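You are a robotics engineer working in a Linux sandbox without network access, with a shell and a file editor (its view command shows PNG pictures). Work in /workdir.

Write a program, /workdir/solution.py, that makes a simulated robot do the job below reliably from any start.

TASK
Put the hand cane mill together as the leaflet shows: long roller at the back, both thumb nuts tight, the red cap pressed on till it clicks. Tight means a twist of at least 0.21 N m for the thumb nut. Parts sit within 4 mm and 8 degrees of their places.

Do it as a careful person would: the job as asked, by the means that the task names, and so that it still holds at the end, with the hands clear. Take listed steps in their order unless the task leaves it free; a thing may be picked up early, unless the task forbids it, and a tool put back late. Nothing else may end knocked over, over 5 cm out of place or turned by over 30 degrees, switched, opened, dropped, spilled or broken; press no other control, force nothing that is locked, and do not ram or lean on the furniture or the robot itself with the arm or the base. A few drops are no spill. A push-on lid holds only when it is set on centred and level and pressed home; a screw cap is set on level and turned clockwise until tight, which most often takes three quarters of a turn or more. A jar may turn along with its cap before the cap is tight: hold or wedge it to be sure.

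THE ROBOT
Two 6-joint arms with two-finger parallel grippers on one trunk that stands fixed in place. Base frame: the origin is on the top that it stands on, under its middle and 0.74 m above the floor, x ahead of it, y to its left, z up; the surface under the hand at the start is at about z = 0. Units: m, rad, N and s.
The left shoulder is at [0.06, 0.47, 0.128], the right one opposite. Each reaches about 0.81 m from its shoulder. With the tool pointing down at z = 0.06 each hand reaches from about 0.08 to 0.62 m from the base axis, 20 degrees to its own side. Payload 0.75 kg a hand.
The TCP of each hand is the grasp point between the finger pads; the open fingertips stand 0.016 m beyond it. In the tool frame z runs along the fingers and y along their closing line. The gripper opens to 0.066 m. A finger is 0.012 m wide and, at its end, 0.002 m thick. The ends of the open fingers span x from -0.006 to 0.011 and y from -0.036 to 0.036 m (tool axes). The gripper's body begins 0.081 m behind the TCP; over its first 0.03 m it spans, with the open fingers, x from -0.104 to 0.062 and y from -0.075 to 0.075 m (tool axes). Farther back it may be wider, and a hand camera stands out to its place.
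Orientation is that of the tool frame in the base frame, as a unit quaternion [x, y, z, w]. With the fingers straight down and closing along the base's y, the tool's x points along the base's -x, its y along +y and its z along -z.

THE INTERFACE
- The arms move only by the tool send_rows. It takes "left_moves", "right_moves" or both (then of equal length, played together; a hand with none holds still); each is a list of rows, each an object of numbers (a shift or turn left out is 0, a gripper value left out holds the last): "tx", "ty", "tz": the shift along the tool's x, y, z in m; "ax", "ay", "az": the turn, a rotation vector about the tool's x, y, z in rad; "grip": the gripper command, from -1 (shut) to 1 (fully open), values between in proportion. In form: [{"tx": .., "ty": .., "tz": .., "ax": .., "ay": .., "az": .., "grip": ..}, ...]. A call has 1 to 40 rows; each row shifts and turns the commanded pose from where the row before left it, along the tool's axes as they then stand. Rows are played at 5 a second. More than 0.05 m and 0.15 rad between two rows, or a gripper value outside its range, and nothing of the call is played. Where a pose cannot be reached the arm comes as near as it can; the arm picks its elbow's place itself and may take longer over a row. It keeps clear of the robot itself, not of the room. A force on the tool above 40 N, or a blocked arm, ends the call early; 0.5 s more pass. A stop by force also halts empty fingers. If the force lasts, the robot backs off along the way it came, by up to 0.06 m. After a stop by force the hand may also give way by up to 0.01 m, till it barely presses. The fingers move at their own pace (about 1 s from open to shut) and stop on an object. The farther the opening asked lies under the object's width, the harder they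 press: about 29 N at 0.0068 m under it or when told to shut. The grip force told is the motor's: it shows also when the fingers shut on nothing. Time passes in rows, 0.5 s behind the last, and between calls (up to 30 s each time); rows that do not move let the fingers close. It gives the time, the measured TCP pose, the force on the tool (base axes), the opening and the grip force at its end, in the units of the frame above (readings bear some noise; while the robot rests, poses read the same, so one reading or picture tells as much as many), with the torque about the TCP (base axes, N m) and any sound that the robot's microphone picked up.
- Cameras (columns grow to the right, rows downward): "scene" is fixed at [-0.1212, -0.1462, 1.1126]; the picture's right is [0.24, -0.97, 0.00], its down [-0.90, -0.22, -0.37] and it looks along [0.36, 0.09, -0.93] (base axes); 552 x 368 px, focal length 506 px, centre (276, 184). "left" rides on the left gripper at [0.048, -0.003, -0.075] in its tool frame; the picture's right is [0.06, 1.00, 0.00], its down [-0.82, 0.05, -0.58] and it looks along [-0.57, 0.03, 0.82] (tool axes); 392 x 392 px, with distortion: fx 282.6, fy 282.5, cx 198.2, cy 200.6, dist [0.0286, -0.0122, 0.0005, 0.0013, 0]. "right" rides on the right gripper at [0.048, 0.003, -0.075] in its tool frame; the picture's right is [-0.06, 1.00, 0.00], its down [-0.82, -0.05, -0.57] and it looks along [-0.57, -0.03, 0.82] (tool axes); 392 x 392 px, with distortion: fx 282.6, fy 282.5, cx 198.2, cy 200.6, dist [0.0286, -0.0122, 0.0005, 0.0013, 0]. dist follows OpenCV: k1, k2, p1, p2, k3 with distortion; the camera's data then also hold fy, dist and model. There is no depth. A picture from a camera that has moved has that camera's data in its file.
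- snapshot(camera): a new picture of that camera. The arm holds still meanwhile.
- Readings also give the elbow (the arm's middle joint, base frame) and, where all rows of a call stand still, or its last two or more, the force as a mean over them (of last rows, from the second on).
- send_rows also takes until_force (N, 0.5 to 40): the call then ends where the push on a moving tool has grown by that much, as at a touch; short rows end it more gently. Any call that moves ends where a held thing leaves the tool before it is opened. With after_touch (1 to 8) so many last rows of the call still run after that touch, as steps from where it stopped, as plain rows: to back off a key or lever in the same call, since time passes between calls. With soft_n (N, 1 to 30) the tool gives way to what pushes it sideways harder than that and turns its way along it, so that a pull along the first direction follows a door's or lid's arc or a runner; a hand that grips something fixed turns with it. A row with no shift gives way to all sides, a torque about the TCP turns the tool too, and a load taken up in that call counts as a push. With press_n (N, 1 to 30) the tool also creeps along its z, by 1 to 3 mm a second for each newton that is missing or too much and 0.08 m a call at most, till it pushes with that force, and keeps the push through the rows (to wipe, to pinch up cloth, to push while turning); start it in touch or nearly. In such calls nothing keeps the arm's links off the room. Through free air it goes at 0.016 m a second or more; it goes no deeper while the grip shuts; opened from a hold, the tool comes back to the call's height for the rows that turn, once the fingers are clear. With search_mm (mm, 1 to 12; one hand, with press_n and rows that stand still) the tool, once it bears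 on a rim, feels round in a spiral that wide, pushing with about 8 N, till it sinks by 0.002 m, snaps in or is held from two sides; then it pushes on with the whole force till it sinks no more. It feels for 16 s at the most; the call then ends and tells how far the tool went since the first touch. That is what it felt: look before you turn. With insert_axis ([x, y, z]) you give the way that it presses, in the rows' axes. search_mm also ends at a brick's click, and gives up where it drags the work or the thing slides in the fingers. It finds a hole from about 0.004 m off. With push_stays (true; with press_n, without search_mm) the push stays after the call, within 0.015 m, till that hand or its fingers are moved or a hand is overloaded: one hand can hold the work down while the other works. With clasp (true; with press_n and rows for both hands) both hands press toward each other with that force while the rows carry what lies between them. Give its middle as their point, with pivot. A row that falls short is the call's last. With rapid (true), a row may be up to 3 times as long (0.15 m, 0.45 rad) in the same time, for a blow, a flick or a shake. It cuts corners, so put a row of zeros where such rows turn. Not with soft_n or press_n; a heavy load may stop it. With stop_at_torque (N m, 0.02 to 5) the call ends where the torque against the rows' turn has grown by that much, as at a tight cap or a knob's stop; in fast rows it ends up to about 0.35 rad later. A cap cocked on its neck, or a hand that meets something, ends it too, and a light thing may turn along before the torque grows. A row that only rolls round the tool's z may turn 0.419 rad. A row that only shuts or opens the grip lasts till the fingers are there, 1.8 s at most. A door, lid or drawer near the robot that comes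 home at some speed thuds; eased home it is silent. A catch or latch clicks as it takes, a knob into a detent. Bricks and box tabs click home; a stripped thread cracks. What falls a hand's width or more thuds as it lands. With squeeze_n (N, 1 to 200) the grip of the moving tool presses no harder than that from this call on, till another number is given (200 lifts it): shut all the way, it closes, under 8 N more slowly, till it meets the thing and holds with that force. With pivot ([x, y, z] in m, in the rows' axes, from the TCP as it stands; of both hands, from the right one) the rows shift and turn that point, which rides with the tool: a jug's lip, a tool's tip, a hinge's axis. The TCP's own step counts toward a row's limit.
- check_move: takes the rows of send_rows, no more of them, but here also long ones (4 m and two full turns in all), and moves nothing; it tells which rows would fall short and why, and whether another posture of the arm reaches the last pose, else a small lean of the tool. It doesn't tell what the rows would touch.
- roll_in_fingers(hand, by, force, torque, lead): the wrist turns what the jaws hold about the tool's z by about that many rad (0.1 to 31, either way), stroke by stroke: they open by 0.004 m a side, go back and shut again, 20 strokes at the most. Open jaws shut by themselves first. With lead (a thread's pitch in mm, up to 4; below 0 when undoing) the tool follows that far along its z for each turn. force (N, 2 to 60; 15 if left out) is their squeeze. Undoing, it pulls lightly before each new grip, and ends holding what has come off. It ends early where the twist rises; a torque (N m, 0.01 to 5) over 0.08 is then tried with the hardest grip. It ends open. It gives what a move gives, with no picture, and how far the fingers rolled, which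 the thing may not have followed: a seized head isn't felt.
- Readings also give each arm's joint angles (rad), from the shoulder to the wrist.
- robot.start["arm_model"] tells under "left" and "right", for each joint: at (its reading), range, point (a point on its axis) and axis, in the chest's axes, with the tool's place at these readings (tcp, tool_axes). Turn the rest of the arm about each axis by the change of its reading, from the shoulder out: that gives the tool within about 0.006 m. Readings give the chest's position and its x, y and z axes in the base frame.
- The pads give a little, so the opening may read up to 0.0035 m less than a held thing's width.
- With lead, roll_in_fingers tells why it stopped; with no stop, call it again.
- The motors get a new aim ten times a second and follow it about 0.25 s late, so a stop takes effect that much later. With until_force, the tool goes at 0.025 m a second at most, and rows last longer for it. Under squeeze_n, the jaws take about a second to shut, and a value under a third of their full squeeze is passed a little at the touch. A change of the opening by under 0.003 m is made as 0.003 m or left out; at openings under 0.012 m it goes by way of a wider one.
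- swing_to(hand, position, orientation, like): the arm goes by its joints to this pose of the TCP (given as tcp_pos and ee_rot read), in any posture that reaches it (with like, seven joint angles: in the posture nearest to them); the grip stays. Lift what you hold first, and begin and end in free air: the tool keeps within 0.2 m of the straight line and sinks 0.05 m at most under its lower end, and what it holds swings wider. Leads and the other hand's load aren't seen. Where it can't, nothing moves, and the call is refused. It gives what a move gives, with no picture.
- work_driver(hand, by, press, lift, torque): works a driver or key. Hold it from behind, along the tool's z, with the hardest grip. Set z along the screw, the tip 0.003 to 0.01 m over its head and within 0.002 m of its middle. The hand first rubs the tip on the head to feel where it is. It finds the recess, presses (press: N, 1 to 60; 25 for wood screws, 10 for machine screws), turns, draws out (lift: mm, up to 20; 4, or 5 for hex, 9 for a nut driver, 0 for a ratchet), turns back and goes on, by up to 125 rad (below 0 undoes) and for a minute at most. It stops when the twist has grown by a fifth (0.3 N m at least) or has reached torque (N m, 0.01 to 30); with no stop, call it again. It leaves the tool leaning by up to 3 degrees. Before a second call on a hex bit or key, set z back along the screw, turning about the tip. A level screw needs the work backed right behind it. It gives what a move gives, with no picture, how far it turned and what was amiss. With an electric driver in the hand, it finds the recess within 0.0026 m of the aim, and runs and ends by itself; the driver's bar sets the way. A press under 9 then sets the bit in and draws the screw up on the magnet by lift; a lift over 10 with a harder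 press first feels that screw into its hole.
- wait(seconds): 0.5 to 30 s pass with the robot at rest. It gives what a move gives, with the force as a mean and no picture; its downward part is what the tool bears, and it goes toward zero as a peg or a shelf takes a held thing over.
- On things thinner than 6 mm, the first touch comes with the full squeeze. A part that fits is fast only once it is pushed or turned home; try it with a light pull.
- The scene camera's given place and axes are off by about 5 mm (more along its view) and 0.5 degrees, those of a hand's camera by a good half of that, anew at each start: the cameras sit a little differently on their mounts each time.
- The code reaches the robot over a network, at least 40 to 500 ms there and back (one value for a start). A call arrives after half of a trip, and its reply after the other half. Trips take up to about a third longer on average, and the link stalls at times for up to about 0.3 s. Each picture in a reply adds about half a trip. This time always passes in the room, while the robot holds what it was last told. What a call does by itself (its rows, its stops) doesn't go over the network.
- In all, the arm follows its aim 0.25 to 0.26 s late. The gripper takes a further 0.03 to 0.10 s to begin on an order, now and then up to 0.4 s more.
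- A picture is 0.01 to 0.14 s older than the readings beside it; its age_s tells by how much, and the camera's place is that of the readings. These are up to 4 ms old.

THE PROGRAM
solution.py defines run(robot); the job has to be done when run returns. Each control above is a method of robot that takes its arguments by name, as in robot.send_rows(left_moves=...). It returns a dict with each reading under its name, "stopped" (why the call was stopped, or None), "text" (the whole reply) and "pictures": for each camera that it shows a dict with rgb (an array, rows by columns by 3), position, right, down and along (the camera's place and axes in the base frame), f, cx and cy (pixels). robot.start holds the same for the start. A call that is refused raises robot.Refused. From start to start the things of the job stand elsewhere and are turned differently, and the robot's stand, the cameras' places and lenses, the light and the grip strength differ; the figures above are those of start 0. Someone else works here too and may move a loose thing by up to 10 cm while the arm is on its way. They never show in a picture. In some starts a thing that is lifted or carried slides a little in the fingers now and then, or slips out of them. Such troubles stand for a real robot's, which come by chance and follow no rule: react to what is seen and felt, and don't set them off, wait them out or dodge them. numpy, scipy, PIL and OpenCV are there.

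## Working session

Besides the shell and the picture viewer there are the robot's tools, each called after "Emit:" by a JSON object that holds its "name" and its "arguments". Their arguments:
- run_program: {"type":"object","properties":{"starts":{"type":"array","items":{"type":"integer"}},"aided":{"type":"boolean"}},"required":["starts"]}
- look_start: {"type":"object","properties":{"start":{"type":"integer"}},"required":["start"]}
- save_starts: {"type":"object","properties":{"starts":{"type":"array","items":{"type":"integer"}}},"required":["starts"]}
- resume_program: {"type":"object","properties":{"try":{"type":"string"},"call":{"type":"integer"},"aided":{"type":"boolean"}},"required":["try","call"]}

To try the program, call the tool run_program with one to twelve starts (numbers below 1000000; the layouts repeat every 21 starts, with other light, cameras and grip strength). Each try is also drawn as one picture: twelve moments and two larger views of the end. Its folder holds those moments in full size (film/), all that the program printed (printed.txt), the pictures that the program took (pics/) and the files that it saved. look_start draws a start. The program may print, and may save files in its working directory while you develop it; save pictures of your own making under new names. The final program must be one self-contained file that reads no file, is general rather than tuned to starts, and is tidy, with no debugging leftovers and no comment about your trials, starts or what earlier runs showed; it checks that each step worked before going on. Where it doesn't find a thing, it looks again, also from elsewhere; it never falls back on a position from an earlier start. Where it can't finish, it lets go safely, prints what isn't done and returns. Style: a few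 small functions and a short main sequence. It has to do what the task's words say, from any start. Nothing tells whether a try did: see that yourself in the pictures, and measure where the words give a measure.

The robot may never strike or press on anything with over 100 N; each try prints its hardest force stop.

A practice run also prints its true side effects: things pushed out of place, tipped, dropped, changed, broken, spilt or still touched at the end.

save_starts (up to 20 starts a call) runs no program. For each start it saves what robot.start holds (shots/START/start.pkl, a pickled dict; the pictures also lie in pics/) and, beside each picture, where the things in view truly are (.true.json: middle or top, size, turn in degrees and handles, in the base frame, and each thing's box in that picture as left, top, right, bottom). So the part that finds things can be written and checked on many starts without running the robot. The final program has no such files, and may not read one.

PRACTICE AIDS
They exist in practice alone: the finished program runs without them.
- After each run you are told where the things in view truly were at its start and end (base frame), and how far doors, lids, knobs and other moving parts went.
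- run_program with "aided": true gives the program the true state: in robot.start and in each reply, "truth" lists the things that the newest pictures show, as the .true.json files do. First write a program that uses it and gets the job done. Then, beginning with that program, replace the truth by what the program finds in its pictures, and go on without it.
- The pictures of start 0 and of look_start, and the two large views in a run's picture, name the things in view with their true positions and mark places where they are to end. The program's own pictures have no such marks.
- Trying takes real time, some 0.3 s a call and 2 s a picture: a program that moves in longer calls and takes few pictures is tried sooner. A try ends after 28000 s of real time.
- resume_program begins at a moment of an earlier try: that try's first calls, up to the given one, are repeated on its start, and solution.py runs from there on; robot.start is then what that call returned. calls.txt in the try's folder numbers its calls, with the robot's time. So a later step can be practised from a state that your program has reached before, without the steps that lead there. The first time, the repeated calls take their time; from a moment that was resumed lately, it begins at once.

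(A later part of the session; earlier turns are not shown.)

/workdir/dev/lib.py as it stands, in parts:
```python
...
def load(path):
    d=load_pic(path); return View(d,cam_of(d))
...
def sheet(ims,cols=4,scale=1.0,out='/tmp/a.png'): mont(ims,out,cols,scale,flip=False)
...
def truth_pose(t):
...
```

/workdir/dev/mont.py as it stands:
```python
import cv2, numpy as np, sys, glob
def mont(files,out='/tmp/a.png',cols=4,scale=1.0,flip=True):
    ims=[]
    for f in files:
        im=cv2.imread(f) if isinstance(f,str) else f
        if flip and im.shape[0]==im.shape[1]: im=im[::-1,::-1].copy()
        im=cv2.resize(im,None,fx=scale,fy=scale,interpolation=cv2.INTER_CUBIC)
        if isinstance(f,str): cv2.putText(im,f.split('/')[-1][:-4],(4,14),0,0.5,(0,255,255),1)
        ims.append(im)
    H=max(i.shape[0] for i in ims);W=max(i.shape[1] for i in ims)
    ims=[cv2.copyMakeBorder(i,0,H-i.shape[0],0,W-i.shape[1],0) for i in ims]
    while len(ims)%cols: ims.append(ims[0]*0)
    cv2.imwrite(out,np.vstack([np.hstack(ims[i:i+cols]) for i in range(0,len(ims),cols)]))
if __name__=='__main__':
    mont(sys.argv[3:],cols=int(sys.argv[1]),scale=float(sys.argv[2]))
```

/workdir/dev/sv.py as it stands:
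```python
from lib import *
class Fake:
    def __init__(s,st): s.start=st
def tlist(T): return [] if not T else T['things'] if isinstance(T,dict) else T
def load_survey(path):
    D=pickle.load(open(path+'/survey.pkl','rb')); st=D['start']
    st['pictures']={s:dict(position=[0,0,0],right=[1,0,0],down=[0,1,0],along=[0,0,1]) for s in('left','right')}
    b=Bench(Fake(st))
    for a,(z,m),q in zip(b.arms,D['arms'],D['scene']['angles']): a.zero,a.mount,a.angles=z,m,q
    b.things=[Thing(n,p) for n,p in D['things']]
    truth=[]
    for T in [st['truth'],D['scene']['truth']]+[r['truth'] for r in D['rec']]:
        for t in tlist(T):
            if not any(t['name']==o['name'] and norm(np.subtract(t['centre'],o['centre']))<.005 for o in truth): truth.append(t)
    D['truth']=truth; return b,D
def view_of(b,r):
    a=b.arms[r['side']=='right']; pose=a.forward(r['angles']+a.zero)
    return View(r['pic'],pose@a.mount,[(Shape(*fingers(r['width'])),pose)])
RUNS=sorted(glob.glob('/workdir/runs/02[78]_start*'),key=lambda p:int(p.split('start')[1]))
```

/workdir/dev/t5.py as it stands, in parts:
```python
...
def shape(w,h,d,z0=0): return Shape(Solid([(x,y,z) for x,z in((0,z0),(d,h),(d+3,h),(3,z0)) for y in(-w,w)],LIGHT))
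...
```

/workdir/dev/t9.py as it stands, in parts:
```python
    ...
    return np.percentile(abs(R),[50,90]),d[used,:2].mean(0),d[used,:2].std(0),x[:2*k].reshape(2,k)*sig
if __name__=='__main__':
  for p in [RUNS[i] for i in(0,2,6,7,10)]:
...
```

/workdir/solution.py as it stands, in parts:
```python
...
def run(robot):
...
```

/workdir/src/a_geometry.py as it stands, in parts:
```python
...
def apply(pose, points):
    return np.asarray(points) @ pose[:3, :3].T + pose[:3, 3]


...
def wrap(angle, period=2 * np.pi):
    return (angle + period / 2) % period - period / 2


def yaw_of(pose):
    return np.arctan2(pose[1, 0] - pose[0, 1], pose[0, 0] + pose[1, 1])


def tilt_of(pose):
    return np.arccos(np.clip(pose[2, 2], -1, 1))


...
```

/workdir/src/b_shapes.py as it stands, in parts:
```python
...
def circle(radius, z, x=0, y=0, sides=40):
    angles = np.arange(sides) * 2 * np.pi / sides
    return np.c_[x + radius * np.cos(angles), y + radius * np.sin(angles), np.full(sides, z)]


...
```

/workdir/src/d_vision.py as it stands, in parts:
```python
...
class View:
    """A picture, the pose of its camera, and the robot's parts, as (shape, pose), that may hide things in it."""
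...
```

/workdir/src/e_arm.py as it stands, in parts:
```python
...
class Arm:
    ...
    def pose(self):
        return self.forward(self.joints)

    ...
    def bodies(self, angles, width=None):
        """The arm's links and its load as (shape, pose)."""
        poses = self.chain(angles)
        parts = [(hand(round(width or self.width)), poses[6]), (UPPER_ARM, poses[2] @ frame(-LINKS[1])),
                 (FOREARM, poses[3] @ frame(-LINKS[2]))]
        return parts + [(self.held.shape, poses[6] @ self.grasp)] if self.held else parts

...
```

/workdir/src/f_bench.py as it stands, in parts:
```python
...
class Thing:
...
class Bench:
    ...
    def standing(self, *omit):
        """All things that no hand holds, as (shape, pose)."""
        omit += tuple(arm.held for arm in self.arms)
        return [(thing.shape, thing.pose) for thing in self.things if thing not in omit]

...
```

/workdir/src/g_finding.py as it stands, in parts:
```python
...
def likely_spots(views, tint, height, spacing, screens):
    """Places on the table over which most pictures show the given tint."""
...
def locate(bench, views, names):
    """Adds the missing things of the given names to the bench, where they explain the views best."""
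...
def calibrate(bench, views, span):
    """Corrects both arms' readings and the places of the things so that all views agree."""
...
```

Emit:
{"name": "run_program", "arguments": {"starts": [0,1,3,5,7,8,10,13,17,18,19,20], "aided": true}}

```text
start 0: the program ran to its end; ended at 174 s after 75 calls; force stops 0; side effects: none; picture: runs/028_start0/film.png
truly, at the start (base frame, m): mill foot middle [0.211, -0.147, 0.061], turned -79.0 degrees; bush middle [0.204, 0.373, 0.011], turned -154.0 degrees; long roller middle [0.32, 0.213, 0.07], turned -108.0 degrees; bush middle [0.341, 0.033, 0.011], turned -166.0 degrees; short roller middle [0.407, 0.332, 0.052], turned -135.0 degrees; gear middle [0.41, -0.113, 0.008], turned -144.0 degrees; bush middle [0.213, 0.056, 0.011], turned -115.0 degrees; short roller middle [0.428, -0.056, 0.022], turned 0.0 degrees; gear middle [0.274, -0.5, 0.008], turned 49.0 degrees; spacer middle [0.191, 0.113, 0.034], turned 53.0 degrees; spacer middle [0.495, -0.164, 0.034], turned -107.0 degrees; strainer cup middle [0.305, 0.145, 0.015], turned 32.0 degrees; bearing plate middle [0.383, -0.403, 0.018], turned -81.0 degrees; crank middle [0.478, -0.345, 0.032], turned 88.0 degrees; thumb nut middle [0.166, -0.34, 0.008], turned 121.0 degrees; thumb nut middle [0.194, -0.453, 0.008], turned 106.0 degrees
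truly, at the end (base frame, m): mill foot middle [0.211, -0.147, 0.061], turned -79.0 degrees; bush middle [0.204, 0.373, 0.011], turned -154.0 degrees; long roller middle [0.32, 0.213, 0.07], turned -108.0 degrees; bush middle [0.341, 0.033, 0.011], turned -166.0 degrees; short roller middle [0.407, 0.332, 0.052], turned -135.0 degrees; gear middle [0.41, -0.113, 0.008], turned -144.0 degrees; bush middle [0.213, 0.056, 0.011], turned -115.0 degrees; short roller middle [0.428, -0.056, 0.022], turned 0.0 degrees; gear middle [0.274, -0.5, 0.008], turned 49.0 degrees; spacer middle [0.191, 0.113, 0.034], turned 53.0 degrees; spacer middle [0.495, -0.164, 0.034], turned -107.0 degrees; strainer cup middle [0.305, 0.145, 0.015], turned 32.0 degrees; bearing plate middle [0.383, -0.403, 0.018], turned -81.0 degrees; crank middle [0.478, -0.345, 0.032], turned 88.0 degrees; thumb nut middle [0.166, -0.34, 0.008], turned 121.0 degrees; crank cap middle [0.26, 0.283, 0.009], turned -166.0 degrees
6 10 10 | 6 10 10 | wall 175 cpu 13 {'snapshot': (35, 33), 'swing_to': (2, 3), 'send_rows': (38, 124)}

start 1: the program ran to its end; ended at 167 s after 74 calls; force stops 0; side effects: none; picture: runs/028_start1/film.png
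truly, at the start (base frame, m): mill foot middle [0.212, -0.112, 0.061], turned -84.0 degrees; bush middle [0.397, -0.045, 0.011], turned 10.0 degrees; long roller middle [0.461, 0.248, 0.022], turned -90.0 degrees; drive gear middle [0.302, -0.479, 0.012], turned 140.0 degrees; bush middle [0.182, 0.156, 0.011], turned -172.0 degrees; short roller middle [0.442, 0.331, 0.052], turned -112.0 degrees; gear middle [0.384, -0.121, 0.008], turned -29.0 degrees; bush middle [0.264, 0.073, 0.011], turned 95.0 degrees; short roller middle [0.224, 0.205, 0.022], turned -91.0 degrees; gear middle [0.306, -0.666, 0.008], turned 79.0 degrees; spacer middle [0.148, 0.266, 0.034], turned 138.0 degrees; spacer middle [0.423, 0.023, 0.034], turned 89.0 degrees; strainer cup middle [0.07, 0.056, 0.015], turned -153.0 degrees; bearing plate middle [0.435, -0.409, 0.018], turned -95.0 degrees; crank middle [0.122, -0.61, 0.032], turned 62.0 degrees; thumb nut middle [0.187, -0.366, 0.008], turned -159.0 degrees
truly, at the end (base frame, m): mill foot middle [0.212, -0.112, 0.061], turned -84.0 degrees; bush middle [0.397, -0.045, 0.011], turned 10.0 degrees; long roller middle [0.461, 0.248, 0.022], turned -90.0 degrees; drive gear middle [0.302, -0.479, 0.012], turned 140.0 degrees; bush middle [0.182, 0.156, 0.011], turned -172.0 degrees; short roller middle [0.442, 0.331, 0.052], turned -112.0 degrees; gear middle [0.384, -0.121, 0.008], turned -29.0 degrees; bush middle [0.264, 0.073, 0.011], turned 95.0 degrees; short roller middle [0.224, 0.205, 0.022], turned -91.0 degrees; gear middle [0.306, -0.666, 0.008], turned 79.0 degrees; spacer middle [0.148, 0.266, 0.034], turned 138.0 degrees; spacer middle [0.423, 0.023, 0.034], turned 89.0 degrees; strainer cup middle [0.07,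 0.056, 0.015], turned -153.0 degrees; bearing plate middle [0.435, -0.409, 0.018], turned -95.0 degrees; thumb nut middle [0.121, -0.318, 0.008], turned -16.0 degrees; crank cap middle [0.323, 0.406, 0.009], turned 166.0 degrees
6 10 10 | 6 10 10 | wall 163 cpu 13 {'snapshot': (35, 25), 'swing_to': (2, 2), 'send_rows': (37, 122)}

start 3: the program ran to its end; ended at 207 s after 74 calls; force stops 0; side effects: none; picture: runs/028_start3/film.png
truly, at the start (base frame, m): mill foot middle [0.136, -0.05, 0.061], turned -91.0 degrees; bush middle [0.275, 0.146, 0.011], turned -86.0 degrees; long roller middle [0.363, 0.216, 0.077], turned -82.0 degrees; drive gear middle [0.326, -0.15, 0.012], turned 90.0 degrees; bush middle [0.127, 0.25, 0.011], turned 102.0 degrees; short roller middle [0.462, 0.328, 0.022], turned 94.0 degrees; gear middle [0.502, -0.273, 0.008], turned -62.0 degrees; bush middle [0.181, 0.189, 0.011], turned 89.0 degrees; short roller middle [0.419, 0.026, 0.052], turned 21.0 degrees; gear middle [0.206, -0.394, 0.008], turned 73.0 degrees; spacer middle [0.498, 0.313, 0.034], turned -21.0 degrees; spacer middle [0.43, 0.448, 0.034], turned 89.0 degrees; strainer cup middle [0.206, 0.361, 0.015], turned 77.0 degrees; bearing plate middle [0.405, -0.325, 0.018], turned -90.0 degrees; crank middle [0.278, -0.26, 0.032], turned -111.0 degrees; thumb nut middle [0.251, -0.146, 0.008], turned -76.0 degrees
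truly, at the end (base frame, m): mill foot middle [0.136, -0.05, 0.061], turned -91.0 degrees; bush middle [0.275, 0.146, 0.011], turned -86.0 degrees; long roller middle [0.363, 0.216, 0.077], turned -82.0 degrees; drive gear middle [0.326, -0.15, 0.012], turned 90.0 degrees; bush middle [0.127, 0.25, 0.011], turned 102.0 degrees; short roller middle [0.462, 0.328, 0.022], turned 94.0 degrees; gear middle [0.502, -0.273, 0.008], turned -62.0 degrees; bush middle [0.181, 0.189, 0.011], turned 89.0 degrees; short roller middle [0.419, 0.026, 0.052], turned 21.0 degrees; gear middle [0.206, -0.394, 0.008], turned 73.0 degrees; spacer middle [0.498, 0.313, 0.034], turned -21.0 degrees; spacer middle [0.43, 0.448, 0.034], turned 89.0 degrees; strainer cup middle [0.206, 0.361, 0.015], turned 77.0 degrees; bearing plate middle [0.405, -0.325, 0.018], turned -90.0 degrees; crank middle [0.278, -0.26, 0.032], turned -111.0 degrees; thumb nut middle [0.251, -0.146, 0.008], turned -76.0 degrees
6 10 10 | 6 10 10 | wall 186 cpu 16 {'snapshot': (35, 29), 'swing_to': (2, 2), 'send_rows': (37, 138)}

start 5: the program ran to its end; ended at 217 s after 77 calls; force stops 0; side effects: none; picture: runs/028_start5/film.png
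truly, at the start (base frame, m): mill foot middle [0.195, -0.002, 0.061], turned -109.0 degrees; bush middle [0.04, 0.173, 0.011], turned 49.0 degrees; long roller middle [0.566, 0.262, 0.07], turned 44.0 degrees; drive gear middle [0.369, -0.029, 0.012], turned 73.0 degrees; bush middle [0.435, 0.008, 0.011], turned -83.0 degrees; short roller middle [0.322, 0.493, 0.052], turned -22.0 degrees; gear middle [0.186, -0.405, 0.008], turned -179.0 degrees; bush middle [0.221, 0.337, 0.011], turned -63.0 degrees; short roller middle [0.366, 0.06, 0.022], turned -14.0 degrees; gear middle [0.294, -0.365, 0.008], turned 169.0 degrees; spacer middle [0.251, 0.259, 0.034], turned 50.0 degrees; spacer middle [0.459, 0.237, 0.034], turned 20.0 degrees; strainer cup middle [0.283, 0.355, 0.015], turned -106.0 degrees; bearing plate middle [0.436, -0.246, 0.018], turned -93.0 degrees; crank middle [0.226, -0.555, 0.032], turned 70.0 degrees; thumb nut middle [0.207, -0.216, 0.008], turned -77.0 degrees
truly, at the end (base frame, m): mill foot middle [0.195, -0.002, 0.061], turned -109.0 degrees; bush middle [0.04, 0.173, 0.011], turned 49.0 degrees; drive gear middle [0.369, -0.029, 0.012], turned 73.0 degrees; bush middle [0.435, 0.008, 0.011], turned -83.0 degrees; short roller middle [0.322, 0.493, 0.052], turned -22.0 degrees; gear middle [0.186, -0.405, 0.008], turned -179.0 degrees; bush middle [0.221, 0.337, 0.011], turned -63.0 degrees; short roller middle [0.366, 0.06, 0.022], turned -14.0 degrees; gear middle [0.294, -0.365, 0.008], turned 169.0 degrees; spacer middle [0.251, 0.259, 0.034], turned 50.0 degrees; strainer cup middle [0.283, 0.355, 0.015], turned -106.0 degrees; bearing plate middle [0.436, -0.246, 0.018], turned -93.0 degrees; crank middle [0.226, -0.555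, 0.032], turned 70.0 degrees; thumb nut middle [0.207, -0.216, 0.008], turned -77.0 degrees; thumb nut middle [0.286, -0.26, 0.008], turned 7.0 degrees; crank cap middle [0.358, 0.434, 0.009], turned -154.0 degrees
6 10 10 | 6 10 10 | wall 196 cpu 18 {'snapshot': (35, 24), 'swing_to': (2, 2), 'send_rows': (40, 151)}

start 7: the program ran to its end; ended at 179 s after 75 calls; force stops 0; side effects: none; picture: runs/028_start7/film.png
truly, at the start (base frame, m): mill foot middle [0.195, 0.151, 0.061], turned -77.0 degrees; bush middle [0.616, 0.307, 0.011], turned 84.0 degrees; long roller middle [0.537, 0.369, 0.07], turned 99.0 degrees; drive gear middle [0.394, -0.093, 0.012], turned -85.0 degrees; bush middle [0.3, 0.524, 0.011], turned -110.0 degrees; short roller middle [0.507, 0.459, 0.022], turned 91.0 degrees; gear middle [0.401, 0.007, 0.008], turned 172.0 degrees; bush middle [0.192, 0.373, 0.011], turned -9.0 degrees; short roller middle [0.443, 0.148, 0.052], turned 178.0 degrees; gear middle [0.097, -0.315, 0.008], turned 149.0 degrees; spacer middle [0.544, 0.414, 0.01], turned 92.0 degrees; spacer middle [0.394, 0.582, 0.034], turned -125.0 degrees; strainer cup middle [0.379, 0.127, 0.015], turned 30.0 degrees; bearing plate middle [0.433, -0.26, 0.018], turned -91.0 degrees; crank middle [0.301, -0.282, 0.032], turned 38.0 degrees; thumb nut middle [0.116, -0.108, 0.008], turned 118.0 degrees
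truly, at the end (base frame, m): mill foot middle [0.195, 0.151, 0.061], turned -77.0 degrees; bush middle [0.616, 0.307, 0.011], turned 84.0 degrees; long roller middle [0.537, 0.369, 0.07], turned 99.0 degrees; drive gear middle [0.394, -0.093, 0.012], turned -85.0 degrees; bush middle [0.3, 0.524, 0.011], turned -110.0 degrees; short roller middle [0.507, 0.459, 0.022], turned 91.0 degrees; gear middle [0.401, 0.007, 0.008], turned 172.0 degrees; bush middle [0.192, 0.373, 0.011], turned -9.0 degrees; short roller middle [0.443, 0.148, 0.052], turned 178.0 degrees; gear middle [0.097, -0.315, 0.008], turned 149.0 degrees; spacer middle [0.544, 0.414, 0.01], turned 92.0 degrees; spacer middle [0.394, 0.582, 0.034], turned -125.0 degrees; strainer cup middle [0.379, 0.127, 0.015], turned 30.0 degrees; bearing plate middle [0.433, -0.26, 0.018], turned -91.0 degrees; crank middle [0.301, -0.282, 0.032], turned 38.0 degrees; thumb nut middle [0.116, -0.108, 0.008], turned 118.0 degrees
6 10 10 | 6 10 10 | wall 180 cpu 13 {'snapshot': (35, 30), 'swing_to': (2, 2), 'send_rows': (38, 134)}

start 8: the program ran to its end; ended at 190 s after 74 calls; force stops 0; side effects: none; picture: runs/028_start8/film.png
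truly, at the start (base frame, m): mill foot middle [0.223, -0.117, 0.061], turned -83.0 degrees; bush middle [0.493, 0.15, 0.011], turned 32.0 degrees; long roller middle [0.387, 0.179, 0.077], turned -90.0 degrees; drive gear middle [0.209, -0.336, 0.012], turned 172.0 degrees; bush middle [0.424, -0.083, 0.011], turned 100.0 degrees; short roller middle [0.329, 0.356, 0.052], turned -88.0 degrees; gear middle [0.358, -0.265, 0.008], turned -177.0 degrees; bush middle [0.257, 0.176, 0.011], turned 35.0 degrees; short roller middle [0.277, 0.092, 0.022], turned 90.0 degrees; spacer middle [0.378, -0.027, 0.034], turned 60.0 degrees; spacer middle [0.351, -0.1, 0.034], turned 105.0 degrees; strainer cup middle [0.262, 0.321, 0.015], turned -31.0 degrees; bearing plate middle [0.418, -0.441, 0.018], turned -92.0 degrees; crank middle [0.196, -0.495, 0.032], turned 79.0 degrees; thumb nut middle [0.28, -0.361, 0.008], turned 0.0 degrees; thumb nut middle [0.341, -0.328, 0.008], turned 180.0 degrees
truly, at the end (base frame, m): mill foot middle [0.223, -0.117, 0.061], turned -83.0 degrees; bush middle [0.493, 0.15, 0.011], turned 32.0 degrees; long roller middle [0.387, 0.179, 0.077], turned -90.0 degrees; drive gear middle [0.209, -0.336, 0.012], turned 172.0 degrees; bush middle [0.424, -0.083, 0.011], turned 100.0 degrees; short roller middle [0.329, 0.356, 0.052], turned -88.0 degrees; gear middle [0.358, -0.265, 0.008], turned -177.0 degrees; bush middle [0.257, 0.176, 0.011], turned 35.0 degrees; short roller middle [0.277, 0.092, 0.022], turned 90.0 degrees; gear middle [0.315, -0.521, 0.008], turned 10.0 degrees; spacer middle [0.378, -0.027, 0.034], turned 60.0 degrees; spacer middle [0.351, -0.1, 0.034], turned 105.0 degrees; strainer cup middle [0.262, 0.321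, 0.015], turned -31.0 degrees; bearing plate middle [0.418, -0.441, 0.018], turned -92.0 degrees; thumb nut middle [0.28, -0.361, 0.008], turned 0.0 degrees; thumb nut middle [0.341, -0.328, 0.008], turned 180.0 degrees
6 10 10 | 6 10 10 | wall 176 cpu 13 {'snapshot': (35, 32), 'swing_to': (2, 2), 'send_rows': (37, 127)}

start 10: the program ran to its end; ended at 191 s after 76 calls; force stops 0; side effects: none; picture: runs/028_start10/film.png
truly, at the start (base frame, m): mill foot middle [0.209, 0.06, 0.061], turned -87.0 degrees; bush middle [0.334, 0.152, 0.011], turned -72.0 degrees; long roller middle [0.51, 0.429, 0.022], turned -110.0 degrees; drive gear middle [0.115, -0.242, 0.012], turned -118.0 degrees; bush middle [0.415, 0.089, 0.011], turned 112.0 degrees; short roller middle [0.617, 0.448, 0.022], turned -93.0 degrees; gear middle [0.384, 0.013, 0.008], turned -66.0 degrees; bush middle [0.289, 0.275, 0.011], turned -82.0 degrees; short roller middle [0.42, 0.247, 0.052], turned -13.0 degrees; gear middle [0.379, -0.383, 0.008], turned -30.0 degrees; spacer middle [0.275, 0.443, 0.034], turned 9.0 degrees; spacer middle [0.182, 0.29, 0.034], turned 165.0 degrees; strainer cup middle [0.053, 0.29, 0.015], turned 94.0 degrees; bearing plate middle [0.403, -0.204, 0.018], turned -89.0 degrees; crank middle [0.205, -0.367, 0.032], turned 145.0 degrees; thumb nut middle [0.254, -0.153, 0.008], turned -51.0 degrees
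truly, at the end (base frame, m): mill foot middle [0.209, 0.06, 0.061], turned -87.0 degrees; bush middle [0.334, 0.152, 0.011], turned -72.0 degrees; long roller middle [0.51, 0.429, 0.022], turned -110.0 degrees; drive gear middle [0.115, -0.242, 0.012], turned -118.0 degrees; bush middle [0.415, 0.089, 0.011], turned 112.0 degrees; short roller middle [0.617, 0.448, 0.022], turned -93.0 degrees; gear middle [0.384, 0.013, 0.008], turned -66.0 degrees; bush middle [0.289, 0.275, 0.011], turned -82.0 degrees; short roller middle [0.42, 0.247, 0.052], turned -13.0 degrees; gear middle [0.379, -0.383, 0.008], turned -30.0 degrees; spacer middle [0.275, 0.443, 0.034], turned 9.0 degrees; spacer middle [0.182, 0.29, 0.034], turned 165.0 degrees; strainer cup middle [0.053, 0.29, 0.015], turned 94.0 degrees; bearing plate middle [0.403, -0.204, 0.018], turned -89.0 degrees; crank middle [0.205, -0.367, 0.032], turned 145.0 degrees; thumb nut middle [0.254, -0.153, 0.008], turned -51.0 degrees
6 10 10 | 6 10 10 | wall 193 cpu 15 {'snapshot': (35, 33), 'swing_to': (2, 2), 'send_rows': (39, 141)}

start 13: the program ran to its end; ended at 173 s after 70 calls; force stops 0; side effects: none; picture: runs/028_start13/film.png
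truly, at the start (base frame, m): mill foot middle [0.134, -0.182, 0.061], turned 9.0 degrees; bush middle [0.129, -0.014, 0.011], turned 124.0 degrees; long roller middle [0.522, 0.12, 0.022], turned 92.0 degrees; drive gear middle [0.34, -0.227, 0.012], turned 87.0 degrees; bush middle [0.2, 0.149, 0.011], turned 19.0 degrees; short roller middle [0.469, 0.311, 0.022], turned 177.0 degrees; gear middle [0.248, -0.364, 0.008], turned 100.0 degrees; bush middle [0.25, 0.236, 0.011], turned 120.0 degrees; short roller middle [0.273, 0.085, 0.052], turned -50.0 degrees; gear middle [0.216, -0.587, 0.008], turned 35.0 degrees; spacer middle [0.184, -0.001, 0.034], turned -38.0 degrees; spacer middle [0.117, 0.189, 0.034], turned -78.0 degrees; strainer cup middle [0.083, 0.141, 0.015], turned -12.0 degrees; bearing plate middle [0.373, -0.444, 0.018], turned -105.0 degrees; crank middle [0.183, -0.387, 0.032], turned -90.0 degrees; thumb nut middle [0.11, -0.342, 0.008], turned -102.0 degrees
truly, at the end (base frame, m): mill foot middle [0.134, -0.182, 0.061], turned 9.0 degrees; bush middle [0.129, -0.014, 0.011], turned 124.0 degrees; long roller middle [0.522, 0.12, 0.022], turned 92.0 degrees; drive gear middle [0.34, -0.227, 0.012], turned 87.0 degrees; bush middle [0.2, 0.149, 0.011], turned 19.0 degrees; short roller middle [0.469, 0.311, 0.022], turned 177.0 degrees; gear middle [0.248, -0.364, 0.008], turned 100.0 degrees; bush middle [0.25, 0.236, 0.011], turned 120.0 degrees; short roller middle [0.273, 0.085, 0.052], turned -50.0 degrees; gear middle [0.216, -0.587, 0.008], turned 35.0 degrees; spacer middle [0.184, -0.001, 0.034], turned -38.0 degrees; spacer middle [0.117, 0.189, 0.034], turned -78.0 degrees; strainer cup middle [0.083, 0.141, 0.015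], turned -12.0 degrees; bearing plate middle [0.373, -0.444, 0.018], turned -105.0 degrees; crank middle [0.183, -0.387, 0.032], turned -90.0 degrees; thumb nut middle [0.11, -0.342, 0.008], turned -102.0 degrees
4 10 10 | 6 10 10 | wall 178 cpu 12 {'snapshot': (33, 31), 'swing_to': (2, 2), 'send_rows': (35, 131)}

start 17: the program ran to its end; ended at 191 s after 75 calls; force stops 0; side effects: none; picture: runs/028_start17/film.png
truly, at the start (base frame, m): mill foot middle [0.381, 0.024, 0.061], turned 78.0 degrees; bush middle [0.078, 0.178, 0.011], turned -82.0 degrees; long roller middle [0.481, 0.417, 0.07], turned -10.0 degrees; drive gear middle [0.11, -0.213, 0.012], turned -41.0 degrees; bush middle [0.239, -0.003, 0.011], turned -14.0 degrees; short roller middle [0.29, 0.426, 0.052], turned 9.0 degrees; gear middle [0.24, -0.244, 0.008], turned -135.0 degrees; bush middle [0.471, 0.242, 0.011], turned -68.0 degrees; short roller middle [0.518, 0.33, 0.052], turned 44.0 degrees; gear middle [0.182, -0.342, 0.008], turned -132.0 degrees; spacer middle [0.169, 0.118, 0.034], turned -14.0 degrees; spacer middle [0.239, 0.535, 0.034], turned -52.0 degrees; strainer cup middle [0.193, 0.182, 0.015], turned 177.0 degrees; bearing plate middle [0.438, -0.305, 0.018], turned -84.0 degrees; crank middle [0.241, -0.48, 0.032], turned -118.0 degrees; thumb nut middle [0.241, -0.126, 0.008], turned 159.0 degrees
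truly, at the end (base frame, m): mill foot middle [0.381, 0.024, 0.061], turned 78.0 degrees; bush middle [0.078, 0.178, 0.011], turned -82.0 degrees; long roller middle [0.481, 0.417, 0.07], turned -10.0 degrees; drive gear middle [0.11, -0.213, 0.012], turned -41.0 degrees; bush middle [0.239, -0.003, 0.011], turned -14.0 degrees; short roller middle [0.29, 0.426, 0.052], turned 9.0 degrees; gear middle [0.24, -0.244, 0.008], turned -135.0 degrees; bush middle [0.471, 0.242, 0.011], turned -68.0 degrees; short roller middle [0.518, 0.33, 0.052], turned 44.0 degrees; gear middle [0.182, -0.342, 0.008], turned -132.0 degrees; spacer middle [0.169, 0.118, 0.034], turned -14.0 degrees; spacer middle [0.239, 0.535, 0.034], turned -52.0 degrees; strainer cup middle [0.193, 0.182, 0.015], turned 177.0 degrees; bearing plate middle [0.438, -0.305, 0.018], turned -84.0 degrees; crank middle [0.241, -0.48, 0.032], turned -118.0 degrees; thumb nut middle [0.241, -0.126, 0.008], turned 159.0 degrees
6 10 10 | 6 10 10 | wall 189 cpu 17 {'snapshot': (35, 26), 'swing_to': (2, 1), 'send_rows': (38, 143)}

start 18: the program ran to its end; ended at 215 s after 75 calls; force stops 0; side effects: none; picture: runs/028_start18/film.png
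truly, at the start (base frame, m): mill foot middle [0.22, 0.06, 0.061], turned 126.0 degrees; bush middle [0.301, -0.129, 0.011], turned -90.0 degrees; long roller middle [0.4, 0.28, 0.077], turned -90.0 degrees; drive gear middle [0.412, -0.149, 0.012], turned -6.0 degrees; bush middle [0.472, 0.451, 0.011], turned 105.0 degrees; short roller middle [0.29, 0.29, 0.052], turned 29.0 degrees; gear middle [0.111, -0.294, 0.008], turned -6.0 degrees; bush middle [0.554, 0.342, 0.011], turned 5.0 degrees; short roller middle [0.524, 0.277, 0.052], turned 156.0 degrees; gear middle [0.192, -0.445, 0.008], turned -102.0 degrees; spacer middle [0.415, -0.002, 0.034], turned -5.0 degrees; spacer middle [0.411, 0.113, 0.034], turned 127.0 degrees; strainer cup middle [0.069, 0.253, 0.015], turned -141.0 degrees; bearing plate middle [0.415, -0.322, 0.018], turned -94.0 degrees; crank middle [0.269, -0.373, 0.032], turned 12.0 degrees; thumb nut middle [0.32, -0.272, 0.008], turned 136.0 degrees
truly, at the end (base frame, m): mill foot middle [0.22, 0.06, 0.061], turned 126.0 degrees; bush middle [0.301, -0.129, 0.011], turned -90.0 degrees; long roller middle [0.4, 0.28, 0.077], turned -90.0 degrees; drive gear middle [0.412, -0.149, 0.012], turned -6.0 degrees; bush middle [0.472, 0.451, 0.011], turned 105.0 degrees; short roller middle [0.29, 0.29, 0.052], turned 29.0 degrees; gear middle [0.111, -0.294, 0.008], turned -6.0 degrees; bush middle [0.554, 0.342, 0.011], turned 5.0 degrees; short roller middle [0.524, 0.277, 0.052], turned 156.0 degrees; gear middle [0.192, -0.445, 0.008], turned -102.0 degrees; spacer middle [0.415, -0.002, 0.034], turned -5.0 degrees; spacer middle [0.411, 0.113, 0.034], turned 127.0 degrees; strainer cup middle [0.069, 0.253, 0.015], turned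 -141.0 degrees; bearing plate middle [0.415, -0.322, 0.018], turned -94.0 degrees; crank middle [0.269, -0.373, 0.032], turned 12.0 degrees; thumb nut middle [0.32, -0.272, 0.008], turned 136.0 degrees
6 10 10 | 6 10 10 | wall 205 cpu 15 {'snapshot': (35, 39), 'swing_to': (2, 4), 'send_rows': (38, 145)}

start 19: the program ran to its end; ended at 188 s after 74 calls; force stops 0; side effects: none; picture: runs/028_start19/film.png
truly, at the start (base frame, m): mill foot middle [0.234, 0.118, 0.061], turned 99.0 degrees; bush middle [0.405, -0.038, 0.011], turned -113.0 degrees; long roller middle [0.547, 0.264, 0.07], turned -42.0 degrees; drive gear middle [0.311, -0.448, 0.012], turned 99.0 degrees; bush middle [0.239, 0.489, 0.011], turned 107.0 degrees; short roller middle [0.273, 0.325, 0.022], turned 88.0 degrees; gear middle [0.229, -0.099, 0.008], turned -136.0 degrees; bush middle [0.396, 0.113, 0.011], turned 148.0 degrees; short roller middle [0.459, 0.195, 0.052], turned 51.0 degrees; gear middle [0.498, -0.315, 0.008], turned 153.0 degrees; spacer middle [0.487, 0.361, 0.034], turned 172.0 degrees; spacer middle [0.45, 0.426, 0.034], turned -17.0 degrees; strainer cup middle [0.105, 0.177, 0.015], turned 141.0 degrees; bearing plate middle [0.39, -0.236, 0.018], turned -76.0 degrees; crank middle [0.187, -0.291, 0.032], turned -87.0 degrees; thumb nut middle [0.217, -0.174, 0.008], turned -129.0 degrees
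truly, at the end (base frame, m): mill foot middle [0.234, 0.118, 0.061], turned 99.0 degrees; bush middle [0.405, -0.038, 0.011], turned -113.0 degrees; long roller middle [0.547, 0.264, 0.07], turned -42.0 degrees; drive gear middle [0.311, -0.448, 0.012], turned 99.0 degrees; bush middle [0.239, 0.489, 0.011], turned 107.0 degrees; short roller middle [0.273, 0.325, 0.022], turned 88.0 degrees; gear middle [0.229, -0.099, 0.008], turned -136.0 degrees; bush middle [0.396, 0.113, 0.011], turned 148.0 degrees; short roller middle [0.459, 0.195, 0.052], turned 51.0 degrees; gear middle [0.498, -0.315, 0.008], turned 153.0 degrees; spacer middle [0.487, 0.361, 0.034], turned 172.0 degrees; spacer middle [0.45, 0.426, 0.034], turned -17.0 degrees; strainer cup middle [0.105, 0.177, 0.015], turned 141.0 degrees; bearing plate middle [0.39, -0.236, 0.018], turned -76.0 degrees; crank middle [0.187, -0.291, 0.032], turned -87.0 degrees; thumb nut middle [0.217, -0.174, 0.008], turned -129.0 degrees
6 10 10 | 6 10 10 | wall 190 cpu 13 {'snapshot': (35, 36), 'swing_to': (2, 2), 'send_rows': (37, 140)}

start 20: the program ran to its end; ended at 166 s after 75 calls; force stops 0; side effects: none; picture: runs/028_start20/film.png
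truly, at the start (base frame, m): mill foot middle [0.191, -0.131, 0.061], turned 83.0 degrees; bush middle [0.423, -0.167, 0.011], turned -5.0 degrees; long roller middle [0.318, 0.116, 0.07], turned -48.0 degrees; drive gear middle [0.351, -0.112, 0.012], turned -165.0 degrees; bush middle [0.22, 0.059, 0.011], turned -5.0 degrees; short roller middle [0.517, 0.237, 0.052], turned -80.0 degrees; gear middle [0.487, -0.375, 0.008], turned 132.0 degrees; bush middle [0.089, 0.054, 0.011], turned -101.0 degrees; short roller middle [0.346, -0.005, 0.052], turned -86.0 degrees; gear middle [0.251, -0.476, 0.008], turned -28.0 degrees; spacer middle [0.341, -0.205, 0.034], turned -84.0 degrees; spacer middle [0.41, -0.036, 0.034], turned -34.0 degrees; strainer cup middle [0.076, 0.111, 0.015], turned -19.0 degrees; bearing plate middle [0.361, -0.359, 0.018], turned -95.0 degrees; crank middle [0.125, -0.638, 0.032], turned 49.0 degrees; thumb nut middle [0.23, -0.349, 0.008], turned -101.0 degrees
truly, at the end (base frame, m): mill foot middle [0.191, -0.131, 0.061], turned 83.0 degrees; bush middle [0.423, -0.167, 0.011], turned -5.0 degrees; long roller middle [0.318, 0.116, 0.07], turned -48.0 degrees; drive gear middle [0.351, -0.112, 0.012], turned -165.0 degrees; bush middle [0.22, 0.059, 0.011], turned -5.0 degrees; short roller middle [0.517, 0.237, 0.052], turned -80.0 degrees; gear middle [0.487, -0.375, 0.008], turned 132.0 degrees; bush middle [0.089, 0.054, 0.011], turned -101.0 degrees; short roller middle [0.346, -0.005, 0.052], turned -86.0 degrees; gear middle [0.251, -0.476, 0.008], turned -28.0 degrees; spacer middle [0.341, -0.205, 0.034], turned -84.0 degrees; spacer middle [0.41, -0.036, 0.034], turned -34.0 degrees; strainer cup middle [0.076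, 0.111, 0.015], turned -19.0 degrees; bearing plate middle [0.361, -0.359, 0.018], turned -95.0 degrees; crank middle [0.125, -0.638, 0.032], turned 49.0 degrees; thumb nut middle [0.23, -0.349, 0.008], turned -101.0 degrees
6 10 10 | 6 10 10 | wall 182 cpu 16 {'snapshot': (35, 29), 'swing_to': (2, 1), 'send_rows': (38, 134)}
```

```bash
cd /workdir/dev && sed -i "s/runs\/02\[78\]_start/runs\/028_start/" sv.py && cat > t14.py <<'E'
from sv import *
import lib
def log(*a):
    if a[0]=='FOUND': OUT.append(a[1:])
lib.log=log
def report(b,D,views,p):
    T=[truth_pose(t) for t in D['truth']]; T=[(n,P) for n,P in T if P is not None]; F=[P for n,P in T if n=='foot'][0]; E=[]; o=''
    for n,P in T:
        c=[t for t in b.things if t.name==n and t.lying==(tilt_of(P)>1) and norm(t.middle-apply(P,t.shape.core))<(50 if t.lying else 20)]
        if c and not c[0].lying: E.append(c[0].middle-apply(P,c[0].shape.core))
        if not c: o+=f' MISSING {n}{P[:3,3].round()}'
        if c and abs(c[0].pose[2,3]-P[2,3])>3: o+=f' Z {n}'
        if c and (n in('plate','crank','foot')) and abs(wrap(yaw_of(c[0].pose@inv(P))))>.1: o+=f' YAW {n}'
    print(p[-7:],len(b.things),'err',np.mean(E,0)[:2].round(1),np.std(E,0)[:2].round(1),o,'|',' '.join(f"{n[:2]}{s}/{r[KINDS[n].count] if len(r)>KINDS[n].count else 0:.1f}/{c[1] if len(c)>1 else 0:.1f}" for n,s,r,c in OUT[2:]))
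def prepare(p):
    b,D=load_survey(p); views=[]
    for r in D['rec'][2:]: v=view_of(b,r); v.arm=b.arms[r['side']=='right']; v.angles=r['angles']; views.append(v)
    b.things=[]; scene=[View(*D['scene']['pic'],[x for a in b.arms for x in a.bodies(a.joints)])]
    return b,D,views,scene
OUT=[]
if __name__=='__main__':
  for p in [RUNS[i] for i in map(int,sys.argv[1:])]:
    b,D,views,scene=prepare(p); OUT=[]; t0=time.time(); tm=[]
    for f in (lambda:locate(b,scene,['leaflet','foot']),lambda:calibrate(b,views,40),lambda:locate(b,views,['plate','rack','crank','drive gear','bush','cap']),lambda:calibrate(b,views,14),lambda:locate(b,views,list(KINDS))):
        f(); tm.append(round(time.time()-t0))
        if len(tm)==4: pickle.dump(([(t.name,t.pose) for t in b.things],[v.camera for v in views]),open(p+'/stage.pkl','wb'))
        if len(tm)==int(os.environ.get('N',9)): break
    report(b,D,views,p); print(tm,flush=True)
    pickle.dump(([(t.name,t.pose) for t in b.things],[v.camera for v in views]),open(p+'/found.pkl','wb'))
E
export OMP_NUM_THREADS=1 OPENBLAS_NUM_THREADS=1; (N=4 python3 t14.py 0 1 2 3 4 5 > /tmp/o1 2>&1 &  N=4 python3 t14.py 6 7 8 9 10 11 > /tmp/o2 2>&1; wait); cat /tmp/o1 /tmp/o2 | sed -E 's/ MISSING (nut|gear|cup|spacer|short roller|long roller)\[[^]]*\]//g'
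```

```text
_start0 10 err [3.2 4.6] [4.9 1.3]  | pl12.6/9.2/2.7 ra10.4/2.5/0.0 cr7.2/3.1/0.0 dr3.7/2.4/3.1 bu8.4/3.1/8.4 bu7.9/3.1/7.9 bu8.0/3.1/8.0 ca5.2/1.4/2.8
[3, 5, 34, 36]
_start1 10 err [2.2 0.5] [0.6 0.9]  | pl10.5/8.5/0.0 ra11.1/7.0/0.0 cr7.0/3.0/2.1 dr6.4/2.3/4.2 bu7.7/4.2/7.7 bu6.8/4.2/6.8 bu8.9/4.2/8.9 ca5.4/1.6/2.5
[2, 4, 32, 34]
_start3 10 err [ 1.3 -0.6] [0.7 0.4]  | pl12.5/8.7/3.4 ra8.9/5.1/0.0 cr8.7/3.4/0.0 dr5.7/2.8/3.7 bu8.3/3.7/8.3 bu7.5/3.7/7.5 bu7.3/3.7/7.3 ca4.4/1.5/2.1
[2, 4, 34, 36]
_start5 10 err [ 4.1 -1.3] [0.9 0.5]  | pl11.5/8.4/2.9 ra11.8/7.5/2.2 cr7.1/3.0/0.0 dr5.1/2.5/4.0 bu8.5/4.0/8.5 bu8.2/4.0/8.2 bu7.4/4.0/7.4 ca5.2/1.6/2.5
[2, 4, 36, 38]
_start7 10 err [1.5 0.8] [0.6 0.4]  | pl11.1/8.0/2.7 ra12.4/7.9/2.1 cr8.8/2.7/0.0 dr3.1/2.5/4.2 bu7.9/4.2/7.9 bu4.4/4.2/4.4 bu8.6/4.2/8.6 ca5.3/1.7/2.3
[2, 4, 39, 41]
_start8 10 err [-1.7 -0.1] [0.4 0.3]  | pl11.3/7.7/3.2 ra8.3/5.1/0.0 cr8.0/3.2/1.4 dr7.5/2.4/3.4 bu6.0/3.4/6.0 bu6.0/3.4/6.0 bu7.7/3.4/7.7 ca5.1/1.5/2.6
[2, 4, 37, 39]
start10 10 err [ 0.7 -1.6] [1.  0.6]  | pl11.8/5.4/2.8 ra11.8/7.5/2.1 cr7.9/2.8/0.0 dr5.5/2.5/3.0 bu7.5/3.0/7.5 bu8.2/3.0/8.2 bu7.4/3.0/7.4 ca4.1/1.5/0.0
[3, 5, 36, 38]
start13 10 err [ 2.8 -2.8] [0.8 0.7]  | pl12.9/8.3/0.0 ra11.8/6.9/0.0 cr8.8/2.3/1.6 dr4.8/2.3/3.7 bu8.3/3.7/8.3 bu8.3/3.7/8.3 bu7.3/3.7/7.3 ca4.3/1.1/1.9
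[2, 4, 32, 34]
start17 10 err [-4.7  0.9] [1.9 1.3]  | pl10.8/7.7/2.7 ra11.8/7.5/2.5 cr9.8/2.9/2.0 dr4.4/1.9/3.0 bu7.1/3.0/7.1 bu7.3/3.0/7.3 bu4.9/3.0/4.9 ca3.7/1.6/2.3
[2, 4, 33, 35]
start18 10 err [4.7 3.2] [2.6 1.3]  | pl12.0/8.1/3.9 ra8.8/5.2/0.0 cr8.3/3.9/0.0 dr3.4/2.9/3.1 bu5.7/3.1/5.7 bu8.5/3.1/8.5 bu5.6/3.1/5.6 ca4.5/1.4/1.6
[2, 4, 39, 42]
start19 10 err [ 3.1 -5.2] [4.7 1.5]  | pl11.9/7.4/0.0 ra10.1/7.8/0.8 cr7.8/3.1/0.0 dr6.4/2.4/3.3 bu8.0/3.3/8.0 bu7.5/3.3/7.5 bu7.0/3.3/7.0 ca5.2/1.3/2.2
[2, 5, 42, 44]
start20 10 err [2.8 1.2] [1.6 0.9]  | pl13.8/9.4/0.0 ra10.7/5.7/1.9 cr6.3/2.5/2.0 dr5.4/2.4/3.6 bu7.3/3.6/7.3 bu7.2/3.6/7.2 bu6.6/3.6/6.6 ca5.0/2.0/2.5
[2, 4, 36, 39]
```

```bash
cd /workdir/dev && cat > t18.py <<'E'
from t14 import *
import cProfile,pstats
b,D,views,scene=prepare(RUNS[6]); T,C=pickle.load(open(RUNS[6]+'/stage.pkl','rb'))
for v,c in zip(views,C): v.camera=c
ims=[]
for names,tints in ((['leaflet','foot'],[GREEN,BRASS,RED]),(None,[ANY])):
    b.things=[Thing(n,p) for n,p in T if not names or n in names]; screens=b.standing()+FIXTURES
    for t in tints:
        t0=time.time(); sp=likely_spots(views,t,15,3,screens); print(t,len(sp),len(np.unique(sp//72,axis=0)),time.time()-t0)
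        im=np.zeros((250,500,3),np.uint8); im[((700-sp[:,0])/3).astype(int),((740-sp[:,1])/3).astype(int)]=200
        for x in D['truth']: cv2.circle(im,(int((740-x['centre'][1]*1000)/3),int((700-x['centre'][0]*1000)/3)),2,(0,0,255),-1)
        ims.append(im)
sheet(ims,2,1.5)
b.things=[Thing(n,p) for n,p in T if n in ['leaflet','foot']]
cProfile.run("locate(b,views,['crank','bush'])",'/tmp/prof'); pstats.Stats('/tmp/prof').sort_stats('cumtime').print_stats(14)
E
OMP_NUM_THREADS=1 python3 t18.py | cut -c1-150
```

```text
3 5916 43 1.5484027862548828
4 4640 44 0.6200618743896484
5 1762 24 0.5880122184753418
0 58810 211 2.5538840293884277
Fri Jan  1 15:32:55 2027    /tmp/prof

         11776788 function calls (11669748 primitive calls) in 25.618 seconds

   Ordered by: cumulative time
   List reduced from 219 to 14 due to restriction <14>

   ncalls  tottime  percall  cumtime  percall filename:lineno(function)
        1    0.000    0.000   25.618   25.618 {built-in method builtins.exec}
        1    0.000    0.000   25.618   25.618 <string>:1(<module>)
        1    0.000    0.000   25.618   25.618 /workdir/src/g_finding.py:79(locate)
 107041/1    0.062    0.000   25.616   25.616 {built-in method builtins.sorted}
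       17    0.001    0.000   25.616    1.507 /workdir/src/g_finding.py:83(<genexpr>)
       18    0.051    0.003   25.613    1.423 /workdir/src/g_finding.py:55(candidates)
     2419    0.693    0.000   21.828    0.009 /workdir/src/g_finding.py:39(evidence)
     9330    0.319    0.000   14.487    0.002 /workdir/src/d_vision.py:49(edges)
     9330    0.735    0.000    7.421    0.001 /workdir/src/b_shapes.py:82(outline)
    62493    1.830    0.000    7.177    0.000 /workdir/src/b_shapes.py:70(hides)
    13106    0.563    0.000    6.402    0.000 /workdir/src/d_vision.py:42(sees)
    41224    3.597    0.000    6.089    0.000 /workdir/src/d_vision.py:26(pixels)
    84011    2.145    0.000    4.406    0.000 /workdir/src/b_shapes.py:44(hides)
     9138    2.316    0.000    3.759    0.000 /workdir/src/d_vision.py:86(support)
```

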